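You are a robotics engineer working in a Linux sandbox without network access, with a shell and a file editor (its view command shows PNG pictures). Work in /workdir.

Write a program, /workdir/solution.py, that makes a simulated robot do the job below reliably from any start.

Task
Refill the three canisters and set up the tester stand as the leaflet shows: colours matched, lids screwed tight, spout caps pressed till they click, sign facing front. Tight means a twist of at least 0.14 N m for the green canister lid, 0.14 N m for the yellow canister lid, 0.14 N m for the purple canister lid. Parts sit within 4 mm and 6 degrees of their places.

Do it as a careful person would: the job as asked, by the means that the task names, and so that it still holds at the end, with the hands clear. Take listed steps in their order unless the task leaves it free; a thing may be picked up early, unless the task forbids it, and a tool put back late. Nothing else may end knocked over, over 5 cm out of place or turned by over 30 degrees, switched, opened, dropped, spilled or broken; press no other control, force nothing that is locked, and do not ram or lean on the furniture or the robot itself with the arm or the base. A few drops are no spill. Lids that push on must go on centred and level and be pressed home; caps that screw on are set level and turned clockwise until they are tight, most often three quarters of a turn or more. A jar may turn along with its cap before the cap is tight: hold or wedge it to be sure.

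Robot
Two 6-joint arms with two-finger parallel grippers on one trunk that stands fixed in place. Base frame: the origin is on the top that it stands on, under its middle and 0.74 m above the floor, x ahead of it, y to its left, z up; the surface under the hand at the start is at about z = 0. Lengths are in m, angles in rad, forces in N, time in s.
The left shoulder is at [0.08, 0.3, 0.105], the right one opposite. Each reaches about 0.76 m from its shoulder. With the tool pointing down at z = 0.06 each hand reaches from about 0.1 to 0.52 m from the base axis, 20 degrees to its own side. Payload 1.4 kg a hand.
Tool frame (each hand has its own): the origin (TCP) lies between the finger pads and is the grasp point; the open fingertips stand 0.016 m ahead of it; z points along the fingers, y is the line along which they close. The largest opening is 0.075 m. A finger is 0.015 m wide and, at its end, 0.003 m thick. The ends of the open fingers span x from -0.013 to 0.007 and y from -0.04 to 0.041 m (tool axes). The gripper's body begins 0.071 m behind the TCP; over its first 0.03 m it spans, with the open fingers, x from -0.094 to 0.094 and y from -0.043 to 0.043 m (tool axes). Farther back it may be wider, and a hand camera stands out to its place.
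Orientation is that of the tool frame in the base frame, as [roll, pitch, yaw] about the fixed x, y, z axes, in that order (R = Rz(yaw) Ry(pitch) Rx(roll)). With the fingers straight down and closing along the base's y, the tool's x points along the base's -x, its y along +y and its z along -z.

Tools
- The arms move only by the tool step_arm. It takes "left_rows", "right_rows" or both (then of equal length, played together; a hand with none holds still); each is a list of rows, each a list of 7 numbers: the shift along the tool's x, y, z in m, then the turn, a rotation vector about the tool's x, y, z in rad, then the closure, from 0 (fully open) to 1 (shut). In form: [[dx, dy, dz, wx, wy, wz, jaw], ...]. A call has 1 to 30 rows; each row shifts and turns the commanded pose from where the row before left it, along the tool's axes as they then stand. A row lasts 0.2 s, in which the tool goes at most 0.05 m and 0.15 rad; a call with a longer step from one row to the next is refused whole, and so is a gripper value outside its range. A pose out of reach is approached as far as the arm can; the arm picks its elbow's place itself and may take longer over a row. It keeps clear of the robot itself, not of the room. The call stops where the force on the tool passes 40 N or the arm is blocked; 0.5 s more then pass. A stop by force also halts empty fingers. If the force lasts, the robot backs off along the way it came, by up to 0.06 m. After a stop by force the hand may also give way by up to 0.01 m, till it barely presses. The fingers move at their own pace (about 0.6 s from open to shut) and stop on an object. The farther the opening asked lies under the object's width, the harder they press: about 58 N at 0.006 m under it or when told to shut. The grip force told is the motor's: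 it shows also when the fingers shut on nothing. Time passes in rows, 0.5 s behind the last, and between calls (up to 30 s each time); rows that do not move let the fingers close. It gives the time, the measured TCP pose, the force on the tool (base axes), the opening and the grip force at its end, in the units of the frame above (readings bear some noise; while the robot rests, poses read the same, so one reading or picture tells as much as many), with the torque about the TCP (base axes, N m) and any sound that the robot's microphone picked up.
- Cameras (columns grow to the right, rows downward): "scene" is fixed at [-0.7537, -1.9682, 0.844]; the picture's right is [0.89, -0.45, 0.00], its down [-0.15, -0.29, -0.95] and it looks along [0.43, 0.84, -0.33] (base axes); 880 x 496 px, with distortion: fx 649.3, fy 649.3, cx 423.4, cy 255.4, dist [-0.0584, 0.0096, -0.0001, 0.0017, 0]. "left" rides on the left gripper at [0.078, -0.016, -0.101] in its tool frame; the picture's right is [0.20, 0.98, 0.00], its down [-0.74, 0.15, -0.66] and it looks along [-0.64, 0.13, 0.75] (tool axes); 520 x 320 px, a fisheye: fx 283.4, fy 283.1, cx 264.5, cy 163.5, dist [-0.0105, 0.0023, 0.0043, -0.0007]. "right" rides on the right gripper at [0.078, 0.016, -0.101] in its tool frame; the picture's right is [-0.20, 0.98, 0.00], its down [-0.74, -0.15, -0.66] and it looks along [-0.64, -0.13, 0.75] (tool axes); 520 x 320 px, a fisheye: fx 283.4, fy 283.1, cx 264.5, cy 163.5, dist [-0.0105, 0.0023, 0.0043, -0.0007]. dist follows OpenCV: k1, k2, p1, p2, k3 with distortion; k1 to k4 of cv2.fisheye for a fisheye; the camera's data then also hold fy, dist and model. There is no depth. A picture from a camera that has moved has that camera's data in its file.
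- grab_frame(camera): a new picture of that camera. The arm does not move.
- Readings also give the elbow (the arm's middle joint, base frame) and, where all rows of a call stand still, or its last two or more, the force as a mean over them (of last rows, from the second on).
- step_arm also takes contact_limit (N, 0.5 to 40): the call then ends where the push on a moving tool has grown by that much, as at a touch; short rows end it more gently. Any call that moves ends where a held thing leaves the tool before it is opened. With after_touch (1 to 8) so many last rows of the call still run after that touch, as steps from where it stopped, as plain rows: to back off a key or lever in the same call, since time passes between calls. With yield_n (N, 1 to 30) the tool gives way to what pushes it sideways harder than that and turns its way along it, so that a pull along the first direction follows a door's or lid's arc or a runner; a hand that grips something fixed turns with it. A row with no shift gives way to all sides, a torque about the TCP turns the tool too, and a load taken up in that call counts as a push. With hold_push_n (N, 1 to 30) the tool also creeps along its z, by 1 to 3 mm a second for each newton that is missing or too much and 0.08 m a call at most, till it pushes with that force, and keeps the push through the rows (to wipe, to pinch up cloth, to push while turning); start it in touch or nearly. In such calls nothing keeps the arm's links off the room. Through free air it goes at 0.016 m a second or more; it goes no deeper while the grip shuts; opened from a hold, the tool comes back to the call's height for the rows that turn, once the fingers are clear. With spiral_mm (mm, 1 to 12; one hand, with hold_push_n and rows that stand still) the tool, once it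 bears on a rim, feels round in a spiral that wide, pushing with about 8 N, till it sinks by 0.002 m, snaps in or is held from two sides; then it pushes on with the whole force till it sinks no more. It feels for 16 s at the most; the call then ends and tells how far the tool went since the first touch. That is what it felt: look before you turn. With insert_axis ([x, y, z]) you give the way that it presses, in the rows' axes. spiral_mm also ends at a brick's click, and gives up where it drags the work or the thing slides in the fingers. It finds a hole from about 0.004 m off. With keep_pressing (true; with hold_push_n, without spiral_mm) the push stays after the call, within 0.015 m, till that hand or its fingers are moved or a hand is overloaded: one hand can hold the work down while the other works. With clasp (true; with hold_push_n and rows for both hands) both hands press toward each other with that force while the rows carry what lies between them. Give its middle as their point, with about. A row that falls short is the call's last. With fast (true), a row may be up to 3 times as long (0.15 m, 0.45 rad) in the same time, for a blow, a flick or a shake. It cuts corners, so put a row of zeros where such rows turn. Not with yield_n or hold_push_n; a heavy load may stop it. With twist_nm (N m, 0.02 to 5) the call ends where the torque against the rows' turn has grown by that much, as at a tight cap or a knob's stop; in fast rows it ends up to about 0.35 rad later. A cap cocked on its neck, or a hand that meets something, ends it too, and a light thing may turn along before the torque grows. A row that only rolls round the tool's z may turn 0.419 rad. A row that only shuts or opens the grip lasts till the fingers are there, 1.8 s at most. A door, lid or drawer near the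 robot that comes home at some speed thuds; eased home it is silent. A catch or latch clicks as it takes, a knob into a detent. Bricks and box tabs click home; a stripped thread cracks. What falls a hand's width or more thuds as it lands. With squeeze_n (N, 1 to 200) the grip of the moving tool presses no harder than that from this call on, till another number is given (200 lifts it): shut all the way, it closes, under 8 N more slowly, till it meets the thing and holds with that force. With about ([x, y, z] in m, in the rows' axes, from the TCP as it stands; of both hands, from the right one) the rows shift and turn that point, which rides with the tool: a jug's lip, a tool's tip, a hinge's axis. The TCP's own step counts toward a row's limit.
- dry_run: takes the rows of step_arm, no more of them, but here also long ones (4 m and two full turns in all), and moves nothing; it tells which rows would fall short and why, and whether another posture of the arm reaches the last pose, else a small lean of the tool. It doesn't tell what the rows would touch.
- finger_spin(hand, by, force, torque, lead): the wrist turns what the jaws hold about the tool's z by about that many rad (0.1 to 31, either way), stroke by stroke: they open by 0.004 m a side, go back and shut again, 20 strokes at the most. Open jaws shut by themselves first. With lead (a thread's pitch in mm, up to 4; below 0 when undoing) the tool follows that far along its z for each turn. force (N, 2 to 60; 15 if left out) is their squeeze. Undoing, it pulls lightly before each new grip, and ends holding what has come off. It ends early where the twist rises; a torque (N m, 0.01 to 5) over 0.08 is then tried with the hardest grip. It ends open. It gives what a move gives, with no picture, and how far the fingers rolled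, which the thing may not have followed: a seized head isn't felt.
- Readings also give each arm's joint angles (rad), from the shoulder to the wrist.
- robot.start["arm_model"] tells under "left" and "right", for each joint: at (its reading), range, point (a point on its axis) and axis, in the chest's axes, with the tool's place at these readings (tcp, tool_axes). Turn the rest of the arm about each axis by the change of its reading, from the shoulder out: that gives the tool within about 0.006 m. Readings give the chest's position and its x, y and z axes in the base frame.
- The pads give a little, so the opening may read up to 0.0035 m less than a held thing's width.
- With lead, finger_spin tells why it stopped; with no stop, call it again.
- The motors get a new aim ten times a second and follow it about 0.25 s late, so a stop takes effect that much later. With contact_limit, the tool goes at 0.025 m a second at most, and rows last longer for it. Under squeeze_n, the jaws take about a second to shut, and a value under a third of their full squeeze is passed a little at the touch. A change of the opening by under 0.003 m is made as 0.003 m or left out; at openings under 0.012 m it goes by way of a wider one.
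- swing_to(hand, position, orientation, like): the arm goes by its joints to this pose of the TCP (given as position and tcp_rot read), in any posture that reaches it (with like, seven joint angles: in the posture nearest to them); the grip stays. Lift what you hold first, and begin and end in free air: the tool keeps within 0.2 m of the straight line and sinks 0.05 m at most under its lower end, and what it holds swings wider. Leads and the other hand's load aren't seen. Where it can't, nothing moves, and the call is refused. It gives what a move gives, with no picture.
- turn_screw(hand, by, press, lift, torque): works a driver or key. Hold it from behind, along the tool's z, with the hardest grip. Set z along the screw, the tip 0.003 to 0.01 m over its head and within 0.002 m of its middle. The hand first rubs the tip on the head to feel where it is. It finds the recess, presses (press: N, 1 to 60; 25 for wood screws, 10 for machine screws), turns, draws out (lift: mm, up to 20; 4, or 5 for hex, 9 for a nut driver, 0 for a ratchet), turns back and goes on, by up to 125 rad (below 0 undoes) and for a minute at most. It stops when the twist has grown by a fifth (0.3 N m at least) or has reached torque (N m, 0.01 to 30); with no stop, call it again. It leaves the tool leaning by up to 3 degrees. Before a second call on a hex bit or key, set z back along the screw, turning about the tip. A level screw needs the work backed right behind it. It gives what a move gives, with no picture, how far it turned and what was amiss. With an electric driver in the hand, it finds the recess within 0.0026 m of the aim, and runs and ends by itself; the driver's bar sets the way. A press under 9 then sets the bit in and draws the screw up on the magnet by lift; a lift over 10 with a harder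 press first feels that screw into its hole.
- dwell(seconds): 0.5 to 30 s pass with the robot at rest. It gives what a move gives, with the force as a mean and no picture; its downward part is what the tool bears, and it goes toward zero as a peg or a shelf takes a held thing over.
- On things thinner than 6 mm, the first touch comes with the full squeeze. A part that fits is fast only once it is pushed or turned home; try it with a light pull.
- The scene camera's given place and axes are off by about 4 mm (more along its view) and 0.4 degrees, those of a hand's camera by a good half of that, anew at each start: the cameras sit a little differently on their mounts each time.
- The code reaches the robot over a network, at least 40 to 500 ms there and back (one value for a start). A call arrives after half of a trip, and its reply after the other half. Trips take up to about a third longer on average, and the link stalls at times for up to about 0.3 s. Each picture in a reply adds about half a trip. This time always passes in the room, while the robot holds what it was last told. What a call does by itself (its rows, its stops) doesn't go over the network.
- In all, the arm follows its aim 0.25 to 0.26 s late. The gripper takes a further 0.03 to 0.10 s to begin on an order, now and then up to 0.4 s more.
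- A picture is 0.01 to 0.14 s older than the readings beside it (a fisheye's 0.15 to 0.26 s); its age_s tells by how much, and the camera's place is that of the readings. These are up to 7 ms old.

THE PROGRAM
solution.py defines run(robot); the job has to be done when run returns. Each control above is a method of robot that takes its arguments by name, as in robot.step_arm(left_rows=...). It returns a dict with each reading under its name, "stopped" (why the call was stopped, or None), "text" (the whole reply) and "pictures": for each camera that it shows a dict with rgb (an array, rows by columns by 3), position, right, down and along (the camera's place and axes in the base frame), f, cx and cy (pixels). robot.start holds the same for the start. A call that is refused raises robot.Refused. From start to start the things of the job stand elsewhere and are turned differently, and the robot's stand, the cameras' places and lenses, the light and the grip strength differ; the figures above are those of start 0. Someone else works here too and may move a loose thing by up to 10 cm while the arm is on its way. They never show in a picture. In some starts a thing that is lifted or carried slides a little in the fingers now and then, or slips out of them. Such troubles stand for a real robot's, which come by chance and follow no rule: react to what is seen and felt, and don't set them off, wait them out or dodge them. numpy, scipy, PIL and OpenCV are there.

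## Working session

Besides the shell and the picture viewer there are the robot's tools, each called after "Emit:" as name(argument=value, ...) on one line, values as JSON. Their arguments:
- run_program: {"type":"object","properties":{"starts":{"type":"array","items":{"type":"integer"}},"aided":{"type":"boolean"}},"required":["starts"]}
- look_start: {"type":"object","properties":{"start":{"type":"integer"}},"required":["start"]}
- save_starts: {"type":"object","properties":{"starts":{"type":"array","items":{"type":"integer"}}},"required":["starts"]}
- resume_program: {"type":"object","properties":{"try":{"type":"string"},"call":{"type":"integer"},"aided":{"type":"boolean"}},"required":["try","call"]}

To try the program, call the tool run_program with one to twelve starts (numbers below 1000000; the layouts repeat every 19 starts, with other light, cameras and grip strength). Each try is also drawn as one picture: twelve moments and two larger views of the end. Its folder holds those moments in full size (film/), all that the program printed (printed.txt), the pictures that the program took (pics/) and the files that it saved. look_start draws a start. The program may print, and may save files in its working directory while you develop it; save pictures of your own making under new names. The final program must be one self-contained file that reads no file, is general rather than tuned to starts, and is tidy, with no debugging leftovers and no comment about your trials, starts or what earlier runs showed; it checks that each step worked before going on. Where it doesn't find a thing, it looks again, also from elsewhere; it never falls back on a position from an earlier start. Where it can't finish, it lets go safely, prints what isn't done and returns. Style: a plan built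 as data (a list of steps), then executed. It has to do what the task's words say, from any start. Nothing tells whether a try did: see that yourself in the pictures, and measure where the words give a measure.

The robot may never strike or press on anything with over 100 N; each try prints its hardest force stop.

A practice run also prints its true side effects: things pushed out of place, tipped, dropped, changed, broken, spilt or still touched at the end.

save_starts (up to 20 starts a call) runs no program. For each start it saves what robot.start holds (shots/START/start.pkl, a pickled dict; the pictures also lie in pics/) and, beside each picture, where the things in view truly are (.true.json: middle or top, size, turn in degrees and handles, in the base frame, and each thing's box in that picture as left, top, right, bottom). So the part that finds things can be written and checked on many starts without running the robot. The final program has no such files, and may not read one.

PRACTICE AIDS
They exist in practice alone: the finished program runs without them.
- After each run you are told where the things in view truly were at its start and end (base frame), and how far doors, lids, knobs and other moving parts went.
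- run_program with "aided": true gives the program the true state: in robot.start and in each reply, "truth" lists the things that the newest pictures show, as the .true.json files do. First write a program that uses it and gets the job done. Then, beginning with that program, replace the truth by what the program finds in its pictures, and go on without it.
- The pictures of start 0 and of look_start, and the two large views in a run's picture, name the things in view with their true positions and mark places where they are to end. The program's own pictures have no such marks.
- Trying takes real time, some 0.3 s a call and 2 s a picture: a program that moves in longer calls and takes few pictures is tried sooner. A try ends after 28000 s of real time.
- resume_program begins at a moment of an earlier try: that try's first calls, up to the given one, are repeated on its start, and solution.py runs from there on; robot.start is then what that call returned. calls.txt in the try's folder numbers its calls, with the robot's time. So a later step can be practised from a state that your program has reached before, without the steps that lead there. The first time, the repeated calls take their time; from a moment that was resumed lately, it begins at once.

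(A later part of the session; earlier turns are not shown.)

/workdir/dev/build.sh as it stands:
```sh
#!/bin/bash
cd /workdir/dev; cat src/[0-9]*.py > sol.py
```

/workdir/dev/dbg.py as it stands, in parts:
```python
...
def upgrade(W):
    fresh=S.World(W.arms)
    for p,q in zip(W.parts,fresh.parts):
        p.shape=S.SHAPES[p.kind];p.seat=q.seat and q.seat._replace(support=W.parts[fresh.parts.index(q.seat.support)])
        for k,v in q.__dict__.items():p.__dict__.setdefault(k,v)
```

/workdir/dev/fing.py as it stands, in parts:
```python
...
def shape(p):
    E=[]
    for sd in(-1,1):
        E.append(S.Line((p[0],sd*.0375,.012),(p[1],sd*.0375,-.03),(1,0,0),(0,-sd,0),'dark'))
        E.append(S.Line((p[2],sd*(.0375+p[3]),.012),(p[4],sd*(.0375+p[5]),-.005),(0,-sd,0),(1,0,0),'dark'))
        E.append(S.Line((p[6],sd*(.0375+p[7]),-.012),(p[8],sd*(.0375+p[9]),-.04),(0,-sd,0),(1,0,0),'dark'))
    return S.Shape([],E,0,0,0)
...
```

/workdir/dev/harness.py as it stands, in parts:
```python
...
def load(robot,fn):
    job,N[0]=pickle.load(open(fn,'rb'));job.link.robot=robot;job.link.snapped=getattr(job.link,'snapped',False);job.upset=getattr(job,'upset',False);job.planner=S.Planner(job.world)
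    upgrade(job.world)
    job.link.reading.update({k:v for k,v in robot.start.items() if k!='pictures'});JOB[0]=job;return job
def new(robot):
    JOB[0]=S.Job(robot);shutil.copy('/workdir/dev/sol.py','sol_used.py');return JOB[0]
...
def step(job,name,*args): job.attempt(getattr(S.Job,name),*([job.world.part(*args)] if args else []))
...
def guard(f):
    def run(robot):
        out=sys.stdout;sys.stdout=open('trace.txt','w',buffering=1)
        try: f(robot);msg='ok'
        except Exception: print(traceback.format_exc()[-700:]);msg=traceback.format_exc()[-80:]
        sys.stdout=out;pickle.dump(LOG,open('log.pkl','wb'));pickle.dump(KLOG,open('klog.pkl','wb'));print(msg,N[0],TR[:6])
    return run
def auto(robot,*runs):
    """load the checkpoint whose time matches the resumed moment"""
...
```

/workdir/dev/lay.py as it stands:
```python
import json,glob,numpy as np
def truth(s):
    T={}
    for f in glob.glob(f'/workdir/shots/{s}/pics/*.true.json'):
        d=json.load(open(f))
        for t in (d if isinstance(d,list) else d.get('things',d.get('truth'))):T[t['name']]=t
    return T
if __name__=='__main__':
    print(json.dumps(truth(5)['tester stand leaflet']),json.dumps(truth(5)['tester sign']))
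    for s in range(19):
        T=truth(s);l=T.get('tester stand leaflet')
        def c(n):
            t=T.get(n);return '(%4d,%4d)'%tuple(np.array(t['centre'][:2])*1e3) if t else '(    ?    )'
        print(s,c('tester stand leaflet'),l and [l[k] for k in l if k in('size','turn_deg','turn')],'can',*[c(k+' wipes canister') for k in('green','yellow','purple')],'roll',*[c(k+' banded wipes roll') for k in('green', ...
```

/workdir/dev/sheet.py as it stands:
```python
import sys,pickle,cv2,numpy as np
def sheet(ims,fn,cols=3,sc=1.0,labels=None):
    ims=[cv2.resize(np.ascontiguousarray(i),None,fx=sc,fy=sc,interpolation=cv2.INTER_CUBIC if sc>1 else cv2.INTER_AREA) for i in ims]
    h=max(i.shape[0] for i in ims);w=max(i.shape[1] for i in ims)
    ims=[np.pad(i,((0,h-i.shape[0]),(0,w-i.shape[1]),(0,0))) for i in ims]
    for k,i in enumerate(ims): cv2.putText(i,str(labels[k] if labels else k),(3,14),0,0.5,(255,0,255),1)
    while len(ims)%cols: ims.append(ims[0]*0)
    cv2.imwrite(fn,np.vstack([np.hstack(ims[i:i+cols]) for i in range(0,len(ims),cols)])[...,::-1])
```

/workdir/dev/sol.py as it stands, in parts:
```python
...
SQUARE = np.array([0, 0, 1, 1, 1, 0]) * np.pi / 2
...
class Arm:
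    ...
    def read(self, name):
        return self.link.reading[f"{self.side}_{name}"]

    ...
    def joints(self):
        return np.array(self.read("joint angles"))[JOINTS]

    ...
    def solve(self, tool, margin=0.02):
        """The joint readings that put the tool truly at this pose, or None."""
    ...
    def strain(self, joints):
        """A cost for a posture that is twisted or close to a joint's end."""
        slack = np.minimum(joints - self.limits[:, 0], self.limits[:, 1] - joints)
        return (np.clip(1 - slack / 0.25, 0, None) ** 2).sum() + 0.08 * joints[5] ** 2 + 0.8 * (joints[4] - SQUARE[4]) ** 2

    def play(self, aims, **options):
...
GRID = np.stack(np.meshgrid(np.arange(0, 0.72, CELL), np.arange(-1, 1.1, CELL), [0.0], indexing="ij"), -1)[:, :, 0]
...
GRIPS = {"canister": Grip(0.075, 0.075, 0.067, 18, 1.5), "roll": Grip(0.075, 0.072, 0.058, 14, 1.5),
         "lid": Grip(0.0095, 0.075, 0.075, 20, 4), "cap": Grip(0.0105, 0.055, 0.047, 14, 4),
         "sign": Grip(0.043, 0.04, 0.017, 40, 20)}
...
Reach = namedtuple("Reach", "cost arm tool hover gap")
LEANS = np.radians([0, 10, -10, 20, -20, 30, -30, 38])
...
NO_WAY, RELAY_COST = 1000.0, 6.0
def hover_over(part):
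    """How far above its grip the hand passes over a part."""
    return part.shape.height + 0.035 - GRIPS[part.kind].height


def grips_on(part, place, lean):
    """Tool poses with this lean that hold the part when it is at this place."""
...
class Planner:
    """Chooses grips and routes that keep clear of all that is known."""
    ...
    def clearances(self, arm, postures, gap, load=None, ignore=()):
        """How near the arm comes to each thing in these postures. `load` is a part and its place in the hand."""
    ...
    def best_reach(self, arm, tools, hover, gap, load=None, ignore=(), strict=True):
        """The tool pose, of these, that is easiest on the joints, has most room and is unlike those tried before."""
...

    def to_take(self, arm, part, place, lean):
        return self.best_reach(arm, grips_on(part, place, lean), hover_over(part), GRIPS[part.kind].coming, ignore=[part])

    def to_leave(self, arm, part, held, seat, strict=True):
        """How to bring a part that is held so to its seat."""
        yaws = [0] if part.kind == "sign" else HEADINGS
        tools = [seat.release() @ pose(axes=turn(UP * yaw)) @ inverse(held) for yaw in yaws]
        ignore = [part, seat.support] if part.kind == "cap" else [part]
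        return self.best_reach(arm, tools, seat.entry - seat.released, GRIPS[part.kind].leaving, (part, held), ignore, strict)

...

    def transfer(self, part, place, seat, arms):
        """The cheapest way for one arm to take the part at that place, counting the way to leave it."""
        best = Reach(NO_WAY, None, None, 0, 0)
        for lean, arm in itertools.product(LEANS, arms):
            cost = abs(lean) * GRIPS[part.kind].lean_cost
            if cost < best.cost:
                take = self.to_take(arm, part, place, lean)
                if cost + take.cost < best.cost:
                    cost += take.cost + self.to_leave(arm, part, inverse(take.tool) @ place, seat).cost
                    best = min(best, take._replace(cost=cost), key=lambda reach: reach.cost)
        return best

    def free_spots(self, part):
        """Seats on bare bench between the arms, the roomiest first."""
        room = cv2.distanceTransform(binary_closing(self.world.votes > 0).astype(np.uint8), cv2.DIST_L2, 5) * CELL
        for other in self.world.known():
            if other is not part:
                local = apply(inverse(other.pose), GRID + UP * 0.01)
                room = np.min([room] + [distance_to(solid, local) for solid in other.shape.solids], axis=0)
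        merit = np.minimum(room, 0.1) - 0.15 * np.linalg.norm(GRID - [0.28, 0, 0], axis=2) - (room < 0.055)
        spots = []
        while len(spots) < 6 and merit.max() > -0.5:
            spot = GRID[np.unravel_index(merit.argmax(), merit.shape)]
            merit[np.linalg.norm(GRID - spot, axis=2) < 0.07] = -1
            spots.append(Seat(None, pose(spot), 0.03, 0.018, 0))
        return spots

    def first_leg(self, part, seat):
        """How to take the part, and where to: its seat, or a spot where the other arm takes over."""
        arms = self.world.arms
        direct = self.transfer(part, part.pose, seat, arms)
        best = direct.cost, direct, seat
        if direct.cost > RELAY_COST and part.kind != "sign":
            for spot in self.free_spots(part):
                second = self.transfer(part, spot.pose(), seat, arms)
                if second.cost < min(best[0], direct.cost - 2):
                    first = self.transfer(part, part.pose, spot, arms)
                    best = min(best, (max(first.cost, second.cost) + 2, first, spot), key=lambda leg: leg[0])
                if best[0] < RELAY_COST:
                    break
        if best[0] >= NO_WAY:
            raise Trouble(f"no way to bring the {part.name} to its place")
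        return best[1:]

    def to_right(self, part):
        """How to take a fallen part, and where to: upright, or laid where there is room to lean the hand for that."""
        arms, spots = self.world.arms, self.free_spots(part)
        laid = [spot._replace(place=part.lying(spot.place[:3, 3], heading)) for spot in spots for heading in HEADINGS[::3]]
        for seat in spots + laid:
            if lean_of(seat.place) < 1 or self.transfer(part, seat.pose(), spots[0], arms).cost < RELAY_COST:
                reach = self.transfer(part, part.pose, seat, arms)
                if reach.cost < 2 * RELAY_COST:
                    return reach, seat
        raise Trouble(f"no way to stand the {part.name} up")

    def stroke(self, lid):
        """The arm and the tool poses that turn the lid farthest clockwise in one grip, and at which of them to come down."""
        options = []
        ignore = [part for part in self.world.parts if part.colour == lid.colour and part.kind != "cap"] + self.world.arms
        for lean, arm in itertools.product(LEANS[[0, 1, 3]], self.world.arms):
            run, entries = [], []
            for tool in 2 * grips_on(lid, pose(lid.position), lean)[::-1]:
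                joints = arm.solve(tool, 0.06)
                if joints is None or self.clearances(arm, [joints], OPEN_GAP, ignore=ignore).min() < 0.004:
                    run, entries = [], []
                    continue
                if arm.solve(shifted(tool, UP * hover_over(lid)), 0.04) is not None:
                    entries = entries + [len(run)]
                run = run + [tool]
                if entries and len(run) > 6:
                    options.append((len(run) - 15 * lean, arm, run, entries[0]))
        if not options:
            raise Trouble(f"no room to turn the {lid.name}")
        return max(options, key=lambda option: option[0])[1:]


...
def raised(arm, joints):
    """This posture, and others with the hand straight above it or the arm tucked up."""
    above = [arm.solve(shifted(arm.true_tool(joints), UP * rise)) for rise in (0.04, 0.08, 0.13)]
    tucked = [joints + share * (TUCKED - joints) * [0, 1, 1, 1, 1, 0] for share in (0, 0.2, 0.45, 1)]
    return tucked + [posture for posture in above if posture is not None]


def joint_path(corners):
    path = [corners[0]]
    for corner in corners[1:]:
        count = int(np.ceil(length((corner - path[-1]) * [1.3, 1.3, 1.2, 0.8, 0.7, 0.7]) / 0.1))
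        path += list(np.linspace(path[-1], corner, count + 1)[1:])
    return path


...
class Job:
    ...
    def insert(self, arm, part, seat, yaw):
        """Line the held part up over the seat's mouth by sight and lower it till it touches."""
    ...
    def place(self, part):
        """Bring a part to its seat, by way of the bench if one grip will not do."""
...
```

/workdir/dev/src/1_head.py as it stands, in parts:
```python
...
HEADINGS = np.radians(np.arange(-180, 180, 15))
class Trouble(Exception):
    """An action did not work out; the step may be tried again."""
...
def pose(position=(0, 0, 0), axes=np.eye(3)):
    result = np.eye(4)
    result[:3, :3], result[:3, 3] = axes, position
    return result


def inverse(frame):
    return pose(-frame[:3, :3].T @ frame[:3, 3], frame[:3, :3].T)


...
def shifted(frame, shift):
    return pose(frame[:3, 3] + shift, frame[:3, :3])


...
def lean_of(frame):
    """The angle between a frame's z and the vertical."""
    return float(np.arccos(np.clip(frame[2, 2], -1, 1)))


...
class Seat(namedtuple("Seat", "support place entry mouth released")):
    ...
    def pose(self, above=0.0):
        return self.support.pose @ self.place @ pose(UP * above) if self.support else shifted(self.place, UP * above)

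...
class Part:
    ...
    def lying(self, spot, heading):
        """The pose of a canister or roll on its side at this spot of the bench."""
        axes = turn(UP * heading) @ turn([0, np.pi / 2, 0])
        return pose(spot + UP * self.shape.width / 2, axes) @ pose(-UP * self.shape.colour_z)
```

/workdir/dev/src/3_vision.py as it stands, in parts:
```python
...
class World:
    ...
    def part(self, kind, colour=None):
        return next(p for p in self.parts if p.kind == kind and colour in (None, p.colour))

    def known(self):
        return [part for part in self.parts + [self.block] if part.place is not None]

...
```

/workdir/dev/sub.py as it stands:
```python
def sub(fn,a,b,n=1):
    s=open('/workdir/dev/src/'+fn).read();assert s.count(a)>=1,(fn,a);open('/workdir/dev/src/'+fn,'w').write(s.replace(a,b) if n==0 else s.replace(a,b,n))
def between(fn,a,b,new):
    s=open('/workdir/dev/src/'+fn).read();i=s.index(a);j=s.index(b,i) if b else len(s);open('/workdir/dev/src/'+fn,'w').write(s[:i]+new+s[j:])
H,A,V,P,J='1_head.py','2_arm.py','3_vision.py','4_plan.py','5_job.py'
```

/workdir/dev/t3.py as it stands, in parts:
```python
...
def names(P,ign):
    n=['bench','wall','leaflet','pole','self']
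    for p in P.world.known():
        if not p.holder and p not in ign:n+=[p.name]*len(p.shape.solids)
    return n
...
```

```bash
cd /workdir/dev; cat > t8.py <<'E'
import sys;sys.argv=['',sys.argv[1],sys.argv[2]]
from tplan import *
_r=S.Planner.route
def route(self,arm,goal):
    try: return _r(self,arm,goal)
    except S.NoRoute:
        load=arm.load and (arm.load,arm.load.place);names=['bench','wall','ahead','pole','own']+[p.name for p in self.world.known() if not p.holder for _ in p.shape.solids]+['other']
        print('  start',arm.joints.round(2),'goal',goal.round(2),'load',bool(load))
        e=self.clearances(arm,[arm.joints,goal],arm.gap,load);print('  ends',{n:round(v,3) for n,v in zip(names,e) if v<.02})
        res=[]
        for c in S.itertools.product(S.raised(arm,arm.joints),S.raised(arm,goal)):
            r=self.clearances(arm,S.joint_path([arm.joints,*c,goal]),arm.gap,load);r2=np.where(r<e-.003-.1*abs(e),r,1);res.append((r2.min(),names[r2.argmin()]))
        print('  best',sorted(res)[-3:]);raise
S.Planner.route=route
exec(open('t7.py').read())
E
(python t8.py 1 16 > /tmp/p1.txt & python t8.py 2 16 > /tmp/p2.txt; wait); cat /tmp/p1.txt /tmp/p2.txt | grep -B3 "no clear" | sed 's/np.float64//g' | cut -c1-200
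```

```text
  start [ 1.53 -0.54  2.33  1.09  1.8   0.71] goal [ 2.31  0.26  2.4   1.38  2.56 -0.58] load True
  ends {'pole': (0.016)}
  best [((-0.03602779127366436), 'pole'), ((-0.034142974751483285), 'pole'), ((-0.02770550624496381), 'pole')]
6 yellow canister [0.34 0.54] [ 1.  -0.2] l  -10/ 20>-135/ 19 c1.3 LAID | FAIL no clear route for the right arm t6
--
  start [-0.01  0.39  1.53  1.38  1.52  0.29] goal [ 2.03 -0.35  2.44  1.24  1.82 -1.9 ] load True
  ends {'own': (-0.002)}
  best [((-0.023837256629120167), 'pole'), ((-0.02085059600490207), 'pole'), ((-0.014860597985628603), 'pole')]
6 yellow roll [ 0.31 -0.27] [ 1.  -0.3] FAIL no clear route for the right arm t5
--
  start [ 1.29 -0.36  2.22  1.18  1.91  1.27] goal [ 2.07 -0.01  2.63  1.09  2.72 -0.96] load True
  ends {'wall': (0.009)}
  best [((-0.021584383405819578), 'pole'), ((-0.019400426726775024), 'own'), ((-0.016411694160850886), 'pole')]
1 yellow canister [0.5  0.19] [ 0.8 -0.7] l  -41/ 20>-180/ 19 c3.6 LAID | FAIL no clear route for the left arm t6
--
  start [0.98 0.32 1.56 1.2  1.91 1.38] goal [ 2.05  0.18  2.51  1.35  2.55 -0.58] load True
  ends {'pole': (0.018), 'purple canister': (0.02)}
  best [((-0.04981195696090109), 'pole'), ((-0.04946380137008739), 'pole'), ((-0.04927406843455777), 'pole')]
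2 green canister [0.3  0.02] [-0.9 -0.4] FAIL no clear route for the left arm t3
  start [ 2.   -0.7   2.47  1.11  2.19  1.13] goal [1.06 0.78 1.2  1.15 0.66 1.6 ] load True
  ends {}
  best [((-0.008340290640831482), 'pole'), ((-0.008340290640831482), 'pole'), ((-0.008340290640831482), 'pole')]
15 green roll [ 0.19 -0.32] [0.1 1. ] r  -97/-10>  45/-10 c2.0 LAID | FAIL no clear route for the right arm t11
--
  start [0.4  0.5  1.31 1.17 1.88 1.06] goal [ 2.07 -0.01  2.63  1.09  2.72 -0.96] load True
  ends {}
  best [((-0.03906917478600767), 'pole'), ((-0.035368736329387494), 'pole'), ((-0.0247729624783491), 'pole')]
1 yellow canister [0.48 0.17] [-0.8 -0.6] FAIL no clear route for the left arm t5
--
  start [ 1.29 -0.36  2.22  1.18  1.91  1.27] goal [ 2.07 -0.01  2.63  1.09  2.72 -0.96] load True
  ends {'wall': (0.009)}
  best [((-0.02158438340581973), 'pole'), ((-0.019400426726774948), 'own'), ((-0.016411694160850802), 'pole')]
1 yellow canister [0.44 0.09] [1.  0.3] l   16/ 20>-180/ 19 c4.5 LAID | FAIL no clear route for the left arm t6
--
  start [ 1.57 -0.53  2.33  1.34  1.92  1.57] goal [ 2.45  0.15  2.6   1.41  2.45 -0.45] load True
  ends {'own': (-0.002)}
  best [((-0.01841956114282635), 'pole'), ((-0.017626053530287525), 'pole'), ((-0.015657987298514194), 'own')]
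15 purple roll [ 0.11 -0.08] [-1.  -0.3] r   16/-10>   0/ -9 c1.1 LAID | FAIL no clear route for the right arm t6
```

```bash
cd /workdir/dev; cat > e4.py <<'E'
from sub import *
between(P,"    def to_take(","    def to_leave(","")
between(P,"    def transfer(","    def free_spots(",'''    def transfer(self, part, place, seat):
        """The cheapest way for one arm to take the part at that place, counting the way to leave it."""
        grip, best = GRIPS[part.kind], Reach(NO_WAY, None, None, 0, 0)
        gap = grip.leaving if lean_of(place) > 1 else grip.coming
        for lean, arm in itertools.product(LEANS, self.world.arms):
            tools = grips_on(part, place, lean)
            for alike in [tools] if len(tools) > 2 else [[tool] for tool in tools]:
                cost = abs(lean) * grip.lean_cost
                if cost < best.cost:
                    take = self.best_reach(arm, alike, hover_over(part), gap, ignore=[part])
                    if cost + take.cost < best.cost:
                        cost += take.cost + self.to_leave(arm, part, inverse(take.tool) @ place, seat).cost
                        best = min(best, take._replace(cost=cost), key=lambda reach: reach.cost)
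        return best

''')
between(P,"    def first_leg(","    def stroke(",'''    def first_leg(self, part, seat):
        """How to take the part, and where to: its seat, or a spot where the other arm takes over."""
        direct = self.transfer(part, part.pose, seat)
        best = direct.cost, direct, seat
        if direct.cost > RELAY_COST and part.kind != "sign":
            for spot in self.free_spots(part):
                second = self.transfer(part, spot.pose(), seat)
                if second.cost < min(best[0], direct.cost - 2):
                    first = self.transfer(part, part.pose, spot)
                    best = min(best, (max(first.cost, second.cost) + 2, first, spot), key=lambda leg: leg[0])
                if best[0] < RELAY_COST:
                    break
        if best[0] >= NO_WAY:
            raise Trouble(f"no way to bring the {part.name} to its place")
        return best[1:]

    def to_right(self, part):
        """How to take a fallen part, and where to: upright, or laid where there is room to lean the hand for that."""
        def cheapest(place, seats):
            return min(((self.transfer(part, place, seat), seat) for seat in seats), key=lambda leg: leg[0].cost)

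        spots = self.free_spots(part)
        best = cheapest(part.pose, spots)
        for spot, heading in itertools.product(spots, HEADINGS[::3]):
            if best[0].cost < RELAY_COST:
                break
            laid = spot._replace(place=part.lying(spot.place[:3, 3], heading))
            first = self.transfer(part, part.pose, laid)
            if first.cost < best[0].cost and cheapest(laid.place, spots[:3])[0].cost < RELAY_COST - 2:
                best = first, laid
        if best[0].cost >= NO_WAY:
            raise Trouble(f"no way to stand the {part.name} up")
        return best

''')
sub(A,'''        return (np.clip(1 - slack / 0.25, 0, None) ** 2).sum() + 0.08 * joints[5] ** 2 + 0.8 * (joints[4] - SQUARE[4]) ** 2
''','''        twisted = 0.08 * joints[5] ** 2 + 0.8 * (joints[4] - SQUARE[4]) ** 2 + 10 * max(0, abs(joints[0]) - 1.5)
        return twisted + (np.clip(1 - slack / 0.25, 0, None) ** 2).sum()
''')
E
python e4.py && ./build.sh; (python t7.py 1 16 > /tmp/p1.txt & python t7.py 2 16 > /tmp/p2.txt; wait); cat /tmp/p1.txt /tmp/p2.txt | cut -c1-200
```

```text
8 yellow roll [ 0.31 -0.18] [ 1.  -0.3] r  -16/  0> -45/  0 c0.3 LAID | r  -45/-20>  29/ 70 c1.1 up | l    0/ 20> -45/ 20 c2.0 seat t6
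18 green canister [0.33 0.34] [ 0.2 -1. ] FAIL no way to stand the green canister up t4
9 yellow roll [0.43 0.03] [-0.2  1. ] l  -80/ 20> 105/-70 c2.5 up | l    0/ 20> -44/ 19 c2.0 seat t2
6 yellow canister [0.34 0.54] [ 1.  -0.2] l  -10/ 20>-135/ 19 c1.3 LAID | r   45/ 20>-105/-70 c1.8 up | r    0/ 20>  59/ 20 c0.7 seat t7
11 green roll [ 0.17 -0.22] [ 0.2 -1. ] r  -78/-29>  45/ 60 c3.5 up | l    0/ 20> -29/ 20 c1.9 seat t3
8 green canister [0.46 0.29] [-0.4 -0.9] l   64/-10>  45/ -9 c2.7 LAID | r   45/ 20>-105/-69 c1.4 up | r  -14/ 29>  59/ 29 c1.1 seat t8
10 yellow roll [ 0.43 -0.01] [0.7 0.7] FAIL no way to stand the yellow roll up t1
14 yellow canister [0.42 0.33] [ 0.7 -0.7] l  -48/ 38> -90/ 36 c4.3 LAID | r   90/ 38> 135/-52 c1.7 up | r   29/ 10>  45/ 10 c0.6 seat t6
5 yellow roll [ 0.42 -0.03] [0.1 1. ] l  -96/ 29> 105/-60 c2.7 up | l    0/ 20> -44/ 20 c2.0 seat t2
1 yellow canister [0.43 0.08] [-1.   0.2] r  166/-20>  75/ 70 c1.1 up | r   75/ 20>  29/ 20 c0.7 seat t2
6 yellow roll [ 0.31 -0.27] [ 1.  -0.3] r  -17/  0> -45/  0 c2.9 LAID | r  -45/-20>  14/ 70 c0.8 up | r   14/ 29>  59/ 30 c2.3 seat t5
18 purple canister [0.3  0.37] [0.8 0.6] l   35/-10>-180/-10 c5.6 LAID | l -180/-20> -59/ 70 c1.1 up | r   14/ 20>  45/ 20 c0.7 seat t5
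0 green roll [ 0.45 -0.22] [0.6 0.8] r   54/ 38>  90/ 36 c4.2 LAID | l   90/-20>   0/ 70 c0.9 up | l  -14/ 20> -45/ 20 c2.0 seat t6
1 yellow canister [0.5  0.19] [ 0.8 -0.7] l  -41/ 20>-180/ 19 c3.6 LAID | l    0/ 20>  90/-70 c3.1 up | l  -29/ 38> -59/ 38 c1.1 seat t7
2 green roll [ 0.23 -0.5 ] [-0.7  0.7] r  -41/ 29> -45/-60 c4.4 up | r   75/ 20>  45/ 19 c1.9 seat t3
2 green canister [0.3  0.02] [-0.9 -0.4] l -156/-20> -29/ 70 c1.8 up | l    0/ 20> -60/ 20 c0.7 seat t3
15 green roll [ 0.19 -0.32] [0.1 1. ] r  -97/ 10>  90/ 10 c1.4 LAID | r   90/ 38> -29/-51 c1.9 up | l  -29/ 20> -45/ 19 c2.0 seat t8
18 green canister [0.25 0.3 ] [-0.8 -0.6] l   35/ 38>  60/-52 c2.6 up | l  -59/ 10> -15/ 10 c0.4 seat t2
5 yellow roll [0.45 0.04] [-0.  1.] l  -89/ 20> 105/-70 c4.8 up | l    0/ 20> -44/ 19 c2.0 seat t2
1 yellow canister [0.48 0.17] [-0.8 -0.6] l -140/-20> -29/ 70 c1.0 up | r   45/ 20>  29/ 20 c0.7 seat t2
15 green roll [ 0.19 -0.22] [-0.8  0.5] FAIL no way to stand the green roll up t4
8 purple canister [0.52 0.27] [-0.9 -0.4] l   23/ 38> 105/-52 c2.8 up | l    0/ 20> -59/ 20 c0.7 seat t1
15 green roll [ 0.11 -0.16] [ 0. -1.] l  -88/ 20> -90/ 19 c4.8 LAID | r   90/ 38> -30/-51 c1.9 up | l  -29/ 20> -45/ 20 c2.0 seat t8
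1 yellow canister [0.44 0.09] [1.  0.3] l   16/ 20>-180/ 19 c3.6 LAID | l    0/ 20>  90/-70 c3.1 up | l  -29/ 38> -59/ 38 c1.1 seat t7
11 purple roll [ 0.32 -0.18] [0.9 0.4] r   21/ 10> -45/  9 c3.0 LAID | r  135/ 20>-105/-70 c2.9 up | r   14/ 20>  45/ 20 c1.9 seat t6
2 purple canister [0.38 0.13] [ 0.1 -1. ] r   97/ 38> -29/-52 c2.4 up | r   75/ 20>   0/ 19 c0.7 seat t2
5 purple roll [ 0.41 -0.23] [-0.3  1. ] r  107/  0> -90/  0 c0.5 LAID | r  -90/-20>  45/ 69 c0.9 up | l    0/ 29> -59/ 29 c2.3 seat t8
12 yellow canister [0.4  0.34] [-1.   0.2] l  -13/ 38>  29/-52 c1.8 up | r  -14/-10> -60/-10 c1.1 seat t3
15 purple roll [ 0.11 -0.08] [-1.  -0.3] r   16/-10> 180/ -9 c0.8 LAID | r    0/-20>  74/ 70 c1.9 up | l   45/ 38> -59/ 37 c3.0 seat t9
18 yellow canister [0.44 0.42] [ 0.7 -0.8] FAIL no way to stand the yellow canister up t3
8 yellow roll [ 0.34 -0.38] [-0.5  0.9] r  121/-29>  75/ 60 c1.3 up | l  -75/ 20> -45/ 20 c2.0 seat t2
10 yellow canister [0.45 0.1 ] [-0.8 -0.6] FAIL no way to stand the yellow canister up t3
```

```bash
cd /workdir; cat > solution.py <<'E'
import sys;sys.path.insert(0,'/workdir/dev')
from harness import *
def f(robot):
    job=auto(robot,'038_start31');job.world.part('roll','green').missed=True;step(job,'place','roll','green')
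run=guard(f)
E
python - <<'E'
import re
s=open('/workdir/dev/harness.py').read()
s=s.replace("    upgrade(job.world)\n","    upgrade(job.world)\n    for a in job.arms: a.limits[2,0]=S.LEAST_BEND\n")
open('/workdir/dev/harness.py','w').write(s)
E
ls runs/038_start31/ck*
```

```text
runs/038_start31/ck0000.pkl
runs/038_start31/ck0037.pkl
runs/038_start31/ck0059.pkl
runs/038_start31/ck0080.pkl
runs/038_start31/ck0103.pkl
runs/038_start31/ck0436.pkl
```

Emit:
resume_program(try="038_start31", call=436, aided=true)

```text
start 31: the program ran to its end; ended at 1127 s after 7 calls; force stops 0; side effects: none; picture: runs/039_start31/film.png
truly, at the start (base frame, m): green wipes canister middle [0.514, 0.208, 0.05], turned -106.0 degrees; green banded wipes roll middle [0.426, -0.232, 0.051], turned -23.0 degrees; yellow wipes canister middle [0.482, 0.325, 0.05], turned -16.0 degrees; yellow banded wipes roll middle [0.504, -0.48, 0.051], turned -25.0 degrees; purple wipes canister middle [0.423, 0.177, 0.05], turned 20.0 degrees; purple banded wipes roll middle [0.09, -0.101, 0.051], turned 166.0 degrees; tester sign middle [0.19, -0.12, 0.028], turned -119.0 degrees; green canister lid middle [0.181, 0.33, 0.012], turned -179.0 degrees; green spout cap middle [0.318, -0.249, 0.007], turned -148.0 degrees; yellow canister lid middle [0.182, 0.134, 0.012], turned -55.0 degrees; yellow spout cap middle [0.183, -0.221, 0.007], turned 90.0 degrees; purple canister lid middle [0.321, 0.151, 0.012], turned -129.0 degrees; purple spout cap middle [0.128, -0.498, 0.007], turned -91.0 degrees; tester stand leaflet middle [0.571, -0.131, 0.133], turned -90.0 degrees; slotted block middle [0.19, -0.12, 0.008], turned -119.0 degrees; black end cap middle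 [0.315, -0.625, 0.009], turned -98.0 degrees
truly, at the end (base frame, m): green wipes canister middle [0.337, 0.024, 0.056], turned -137.0 degrees; green banded wipes roll middle [0.436, -0.07, 0.022], turned 96.0 degrees; yellow wipes canister middle [0.335, -0.069, 0.056], turned -63.0 degrees; yellow banded wipes roll middle [0.504, -0.48, 0.051], turned -25.0 degrees; purple wipes canister middle [0.336, -0.166, 0.056], turned -26.0 degrees; purple banded wipes roll middle [0.09, -0.101, 0.051], turned 166.0 degrees; tester sign middle [0.19, -0.12, 0.028], turned -119.0 degrees; green canister lid middle [0.181, 0.33, 0.012], turned -179.0 degrees; green spout cap middle [0.318, -0.249, 0.007], turned -148.0 degrees; yellow canister lid middle [0.182, 0.134, 0.012], turned -55.0 degrees; yellow spout cap middle [0.183, -0.221, 0.007], turned 90.0 degrees; purple canister lid middle [0.321, 0.151, 0.012], turned -129.0 degrees; purple spout cap middle [0.128, -0.498, 0.007], turned -91.0 degrees; tester stand leaflet middle [0.574, -0.132, 0.133], turned -90.0 degrees; slotted block middle [0.19, -0.12, 0.008], turned -119.0 degrees
                    ^^^^^^^^^^^^^^^^^^^^^^^^^^^^^^^^^
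RuntimeError: step failed
 443 ['440:no way to stand the green roll up', '441:no way to stand the green roll up', '442:no way to stand the green roll up', '443:no way to stand the green roll up']
```

```bash
cd /workdir/dev; cat ../runs/039_start31/trace.txt | cut -c1-170 | head -20; cat > t9.py <<'E'
from dbg import *
import glob
j=pickle.load(open(sorted(glob.glob('/workdir/runs/039_start31/ck*.pkl'))[-1],'rb'))[0];W=j.world;upgrade(W);P=S.Planner(W);p=W.part('roll','green')
print('stand',W.stand.position,'roll',p.position,p.pose[:3,2])
names=['bench','wall','ahead','pole','own']+[q.name for q in W.known() if q is not p for _ in q.shape.solids]
for lean in S.LEANS:
  for a in W.arms:
    for k,t in enumerate(S.grips_on(p,p.pose,lean)):
        q=[a.solve(S.shifted(t,S.UP*h),.07) for h in (0,.03,.06)]
        if any(x is None for x in q): continue
        r=P.clearances(a,q,.058,ignore=[p,*W.arms]);print(round(np.degrees(lean)),a.side,k,round(a.strain(q[0]),1),{n:round(float(v),3) for n,v in zip(names,r) if v<.008})
bare=W.votes>0;print(bare[S.GRID[:,0,0]>=S.LEAFLET_X].sum(0)[65:115])
E
python t9.py
```

```text
loaded /workdir/runs/038_start31/ck0436.pkl
== place ['green roll'] after call 436 t=1108
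#437 attempt/recover dwell {'seconds': 0.5} l p[224.3 385.4 274.9] F[-0. -1. 2.] M[-0.02, 0.01, -0.01] g66.5/0.1 
#437 attempt/recover dwell {'seconds': 0.5} r p[ 103.3 -470.5 268.1] F[ 1. -0. 0.] M[-0.03, 0.02, 0.03] g74.9/0.1 
#438 nd/view_from/go/travel 30 r p[ 299.6 -298.1 316.4] F[-2. -1. -4.] M[0.01, -0.03, -0.05] g74.9/0.0 
#439 nd/view_from/go/travel 6 r p[ 309.5 -194.7 329.2] F[ 1. -2. -0.] M[0.02, 0.04, -0.05] g74.9/0.0 
#440 look r d1.0/0.17 [ sta ylid plid gcan ycan pcan gcap ycap rsig grol] true[0.436, -0.07, 0.022] tilt90
!! TROUBLE no way to stand the green roll up
Mishap: no way to stand the green roll up
#441 attempt/recover dwell {'seconds': 0.5} l p[224.1 385.7 274.2] F[ 0. -0. 1.] M[-0.03, 0.04, -0.06] g66.5/0.1 
#441 attempt/recover dwell {'seconds': 0.5} r p[ 309.2 -193.8 328.3] F[-0. -2. -0.] M[0.0, 0.01, -0.03] g74.9/0.0 
!! TROUBLE no way to stand the green roll up
Mishap: no way to stand the green roll up
#442 attempt/recover dwell {'seconds': 0.5} l p[224.5 385.9 274.5] F[ 0. -1. 2.] M[-0.03, -0.02, 0.02] g66.5/0.1 
#442 attempt/recover dwell {'seconds': 0.5} r p[ 309.2 -193.8 328.3] F[ 1. -1. -1.] M[-0.02, 0.04, -0.02] g74.9/0.2 
!! TROUBLE no way to stand the green roll up
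Mishap: no way to stand the green roll up
#443 attempt/recover dwell {'seconds': 0.5} l p[224.4 385.9 274.2] F[ 1. -1. 1.] M[-0.01, 0.02, -0.02] g66.5/0.1 
#443 attempt/recover dwell {'seconds': 0.5} r p[ 309.2 -193.8 328.3] F[ 0. -0. -1.] M[-0.02, -0.01, -0.03] g74.9/0.1 
!! TROUBLE no way to stand the green roll up
stand [ 0.3233 -0.0763 -0.0006] roll [ 0.3729 -0.0819  0.0215] [ 0.9947  0.0986 -0.0303]
10 right 0 0.0 {'ahead': -0.03, 'yellow canister': -0.003}
20 right 0 0.0 {'ahead': -0.01, 'yellow canister': -0.023}
30 right 0 0.1 {'yellow canister': -0.034}
38 left 0 0.3 {'bench': 0.008, 'yellow canister': -0.015}
38 right 0 0.1 {'bench': 0.008, 'yellow canister': -0.027}
[ 6  4  0  0  0  0  0  0  0  0  0  0  0  0  0  0  0  0  0  0  0  0  0  0  0  0  0  0  0  0  0  0  0  0  0  0  0  0  0  0  0  0 13 22 24 25 25 25 25 25]
```

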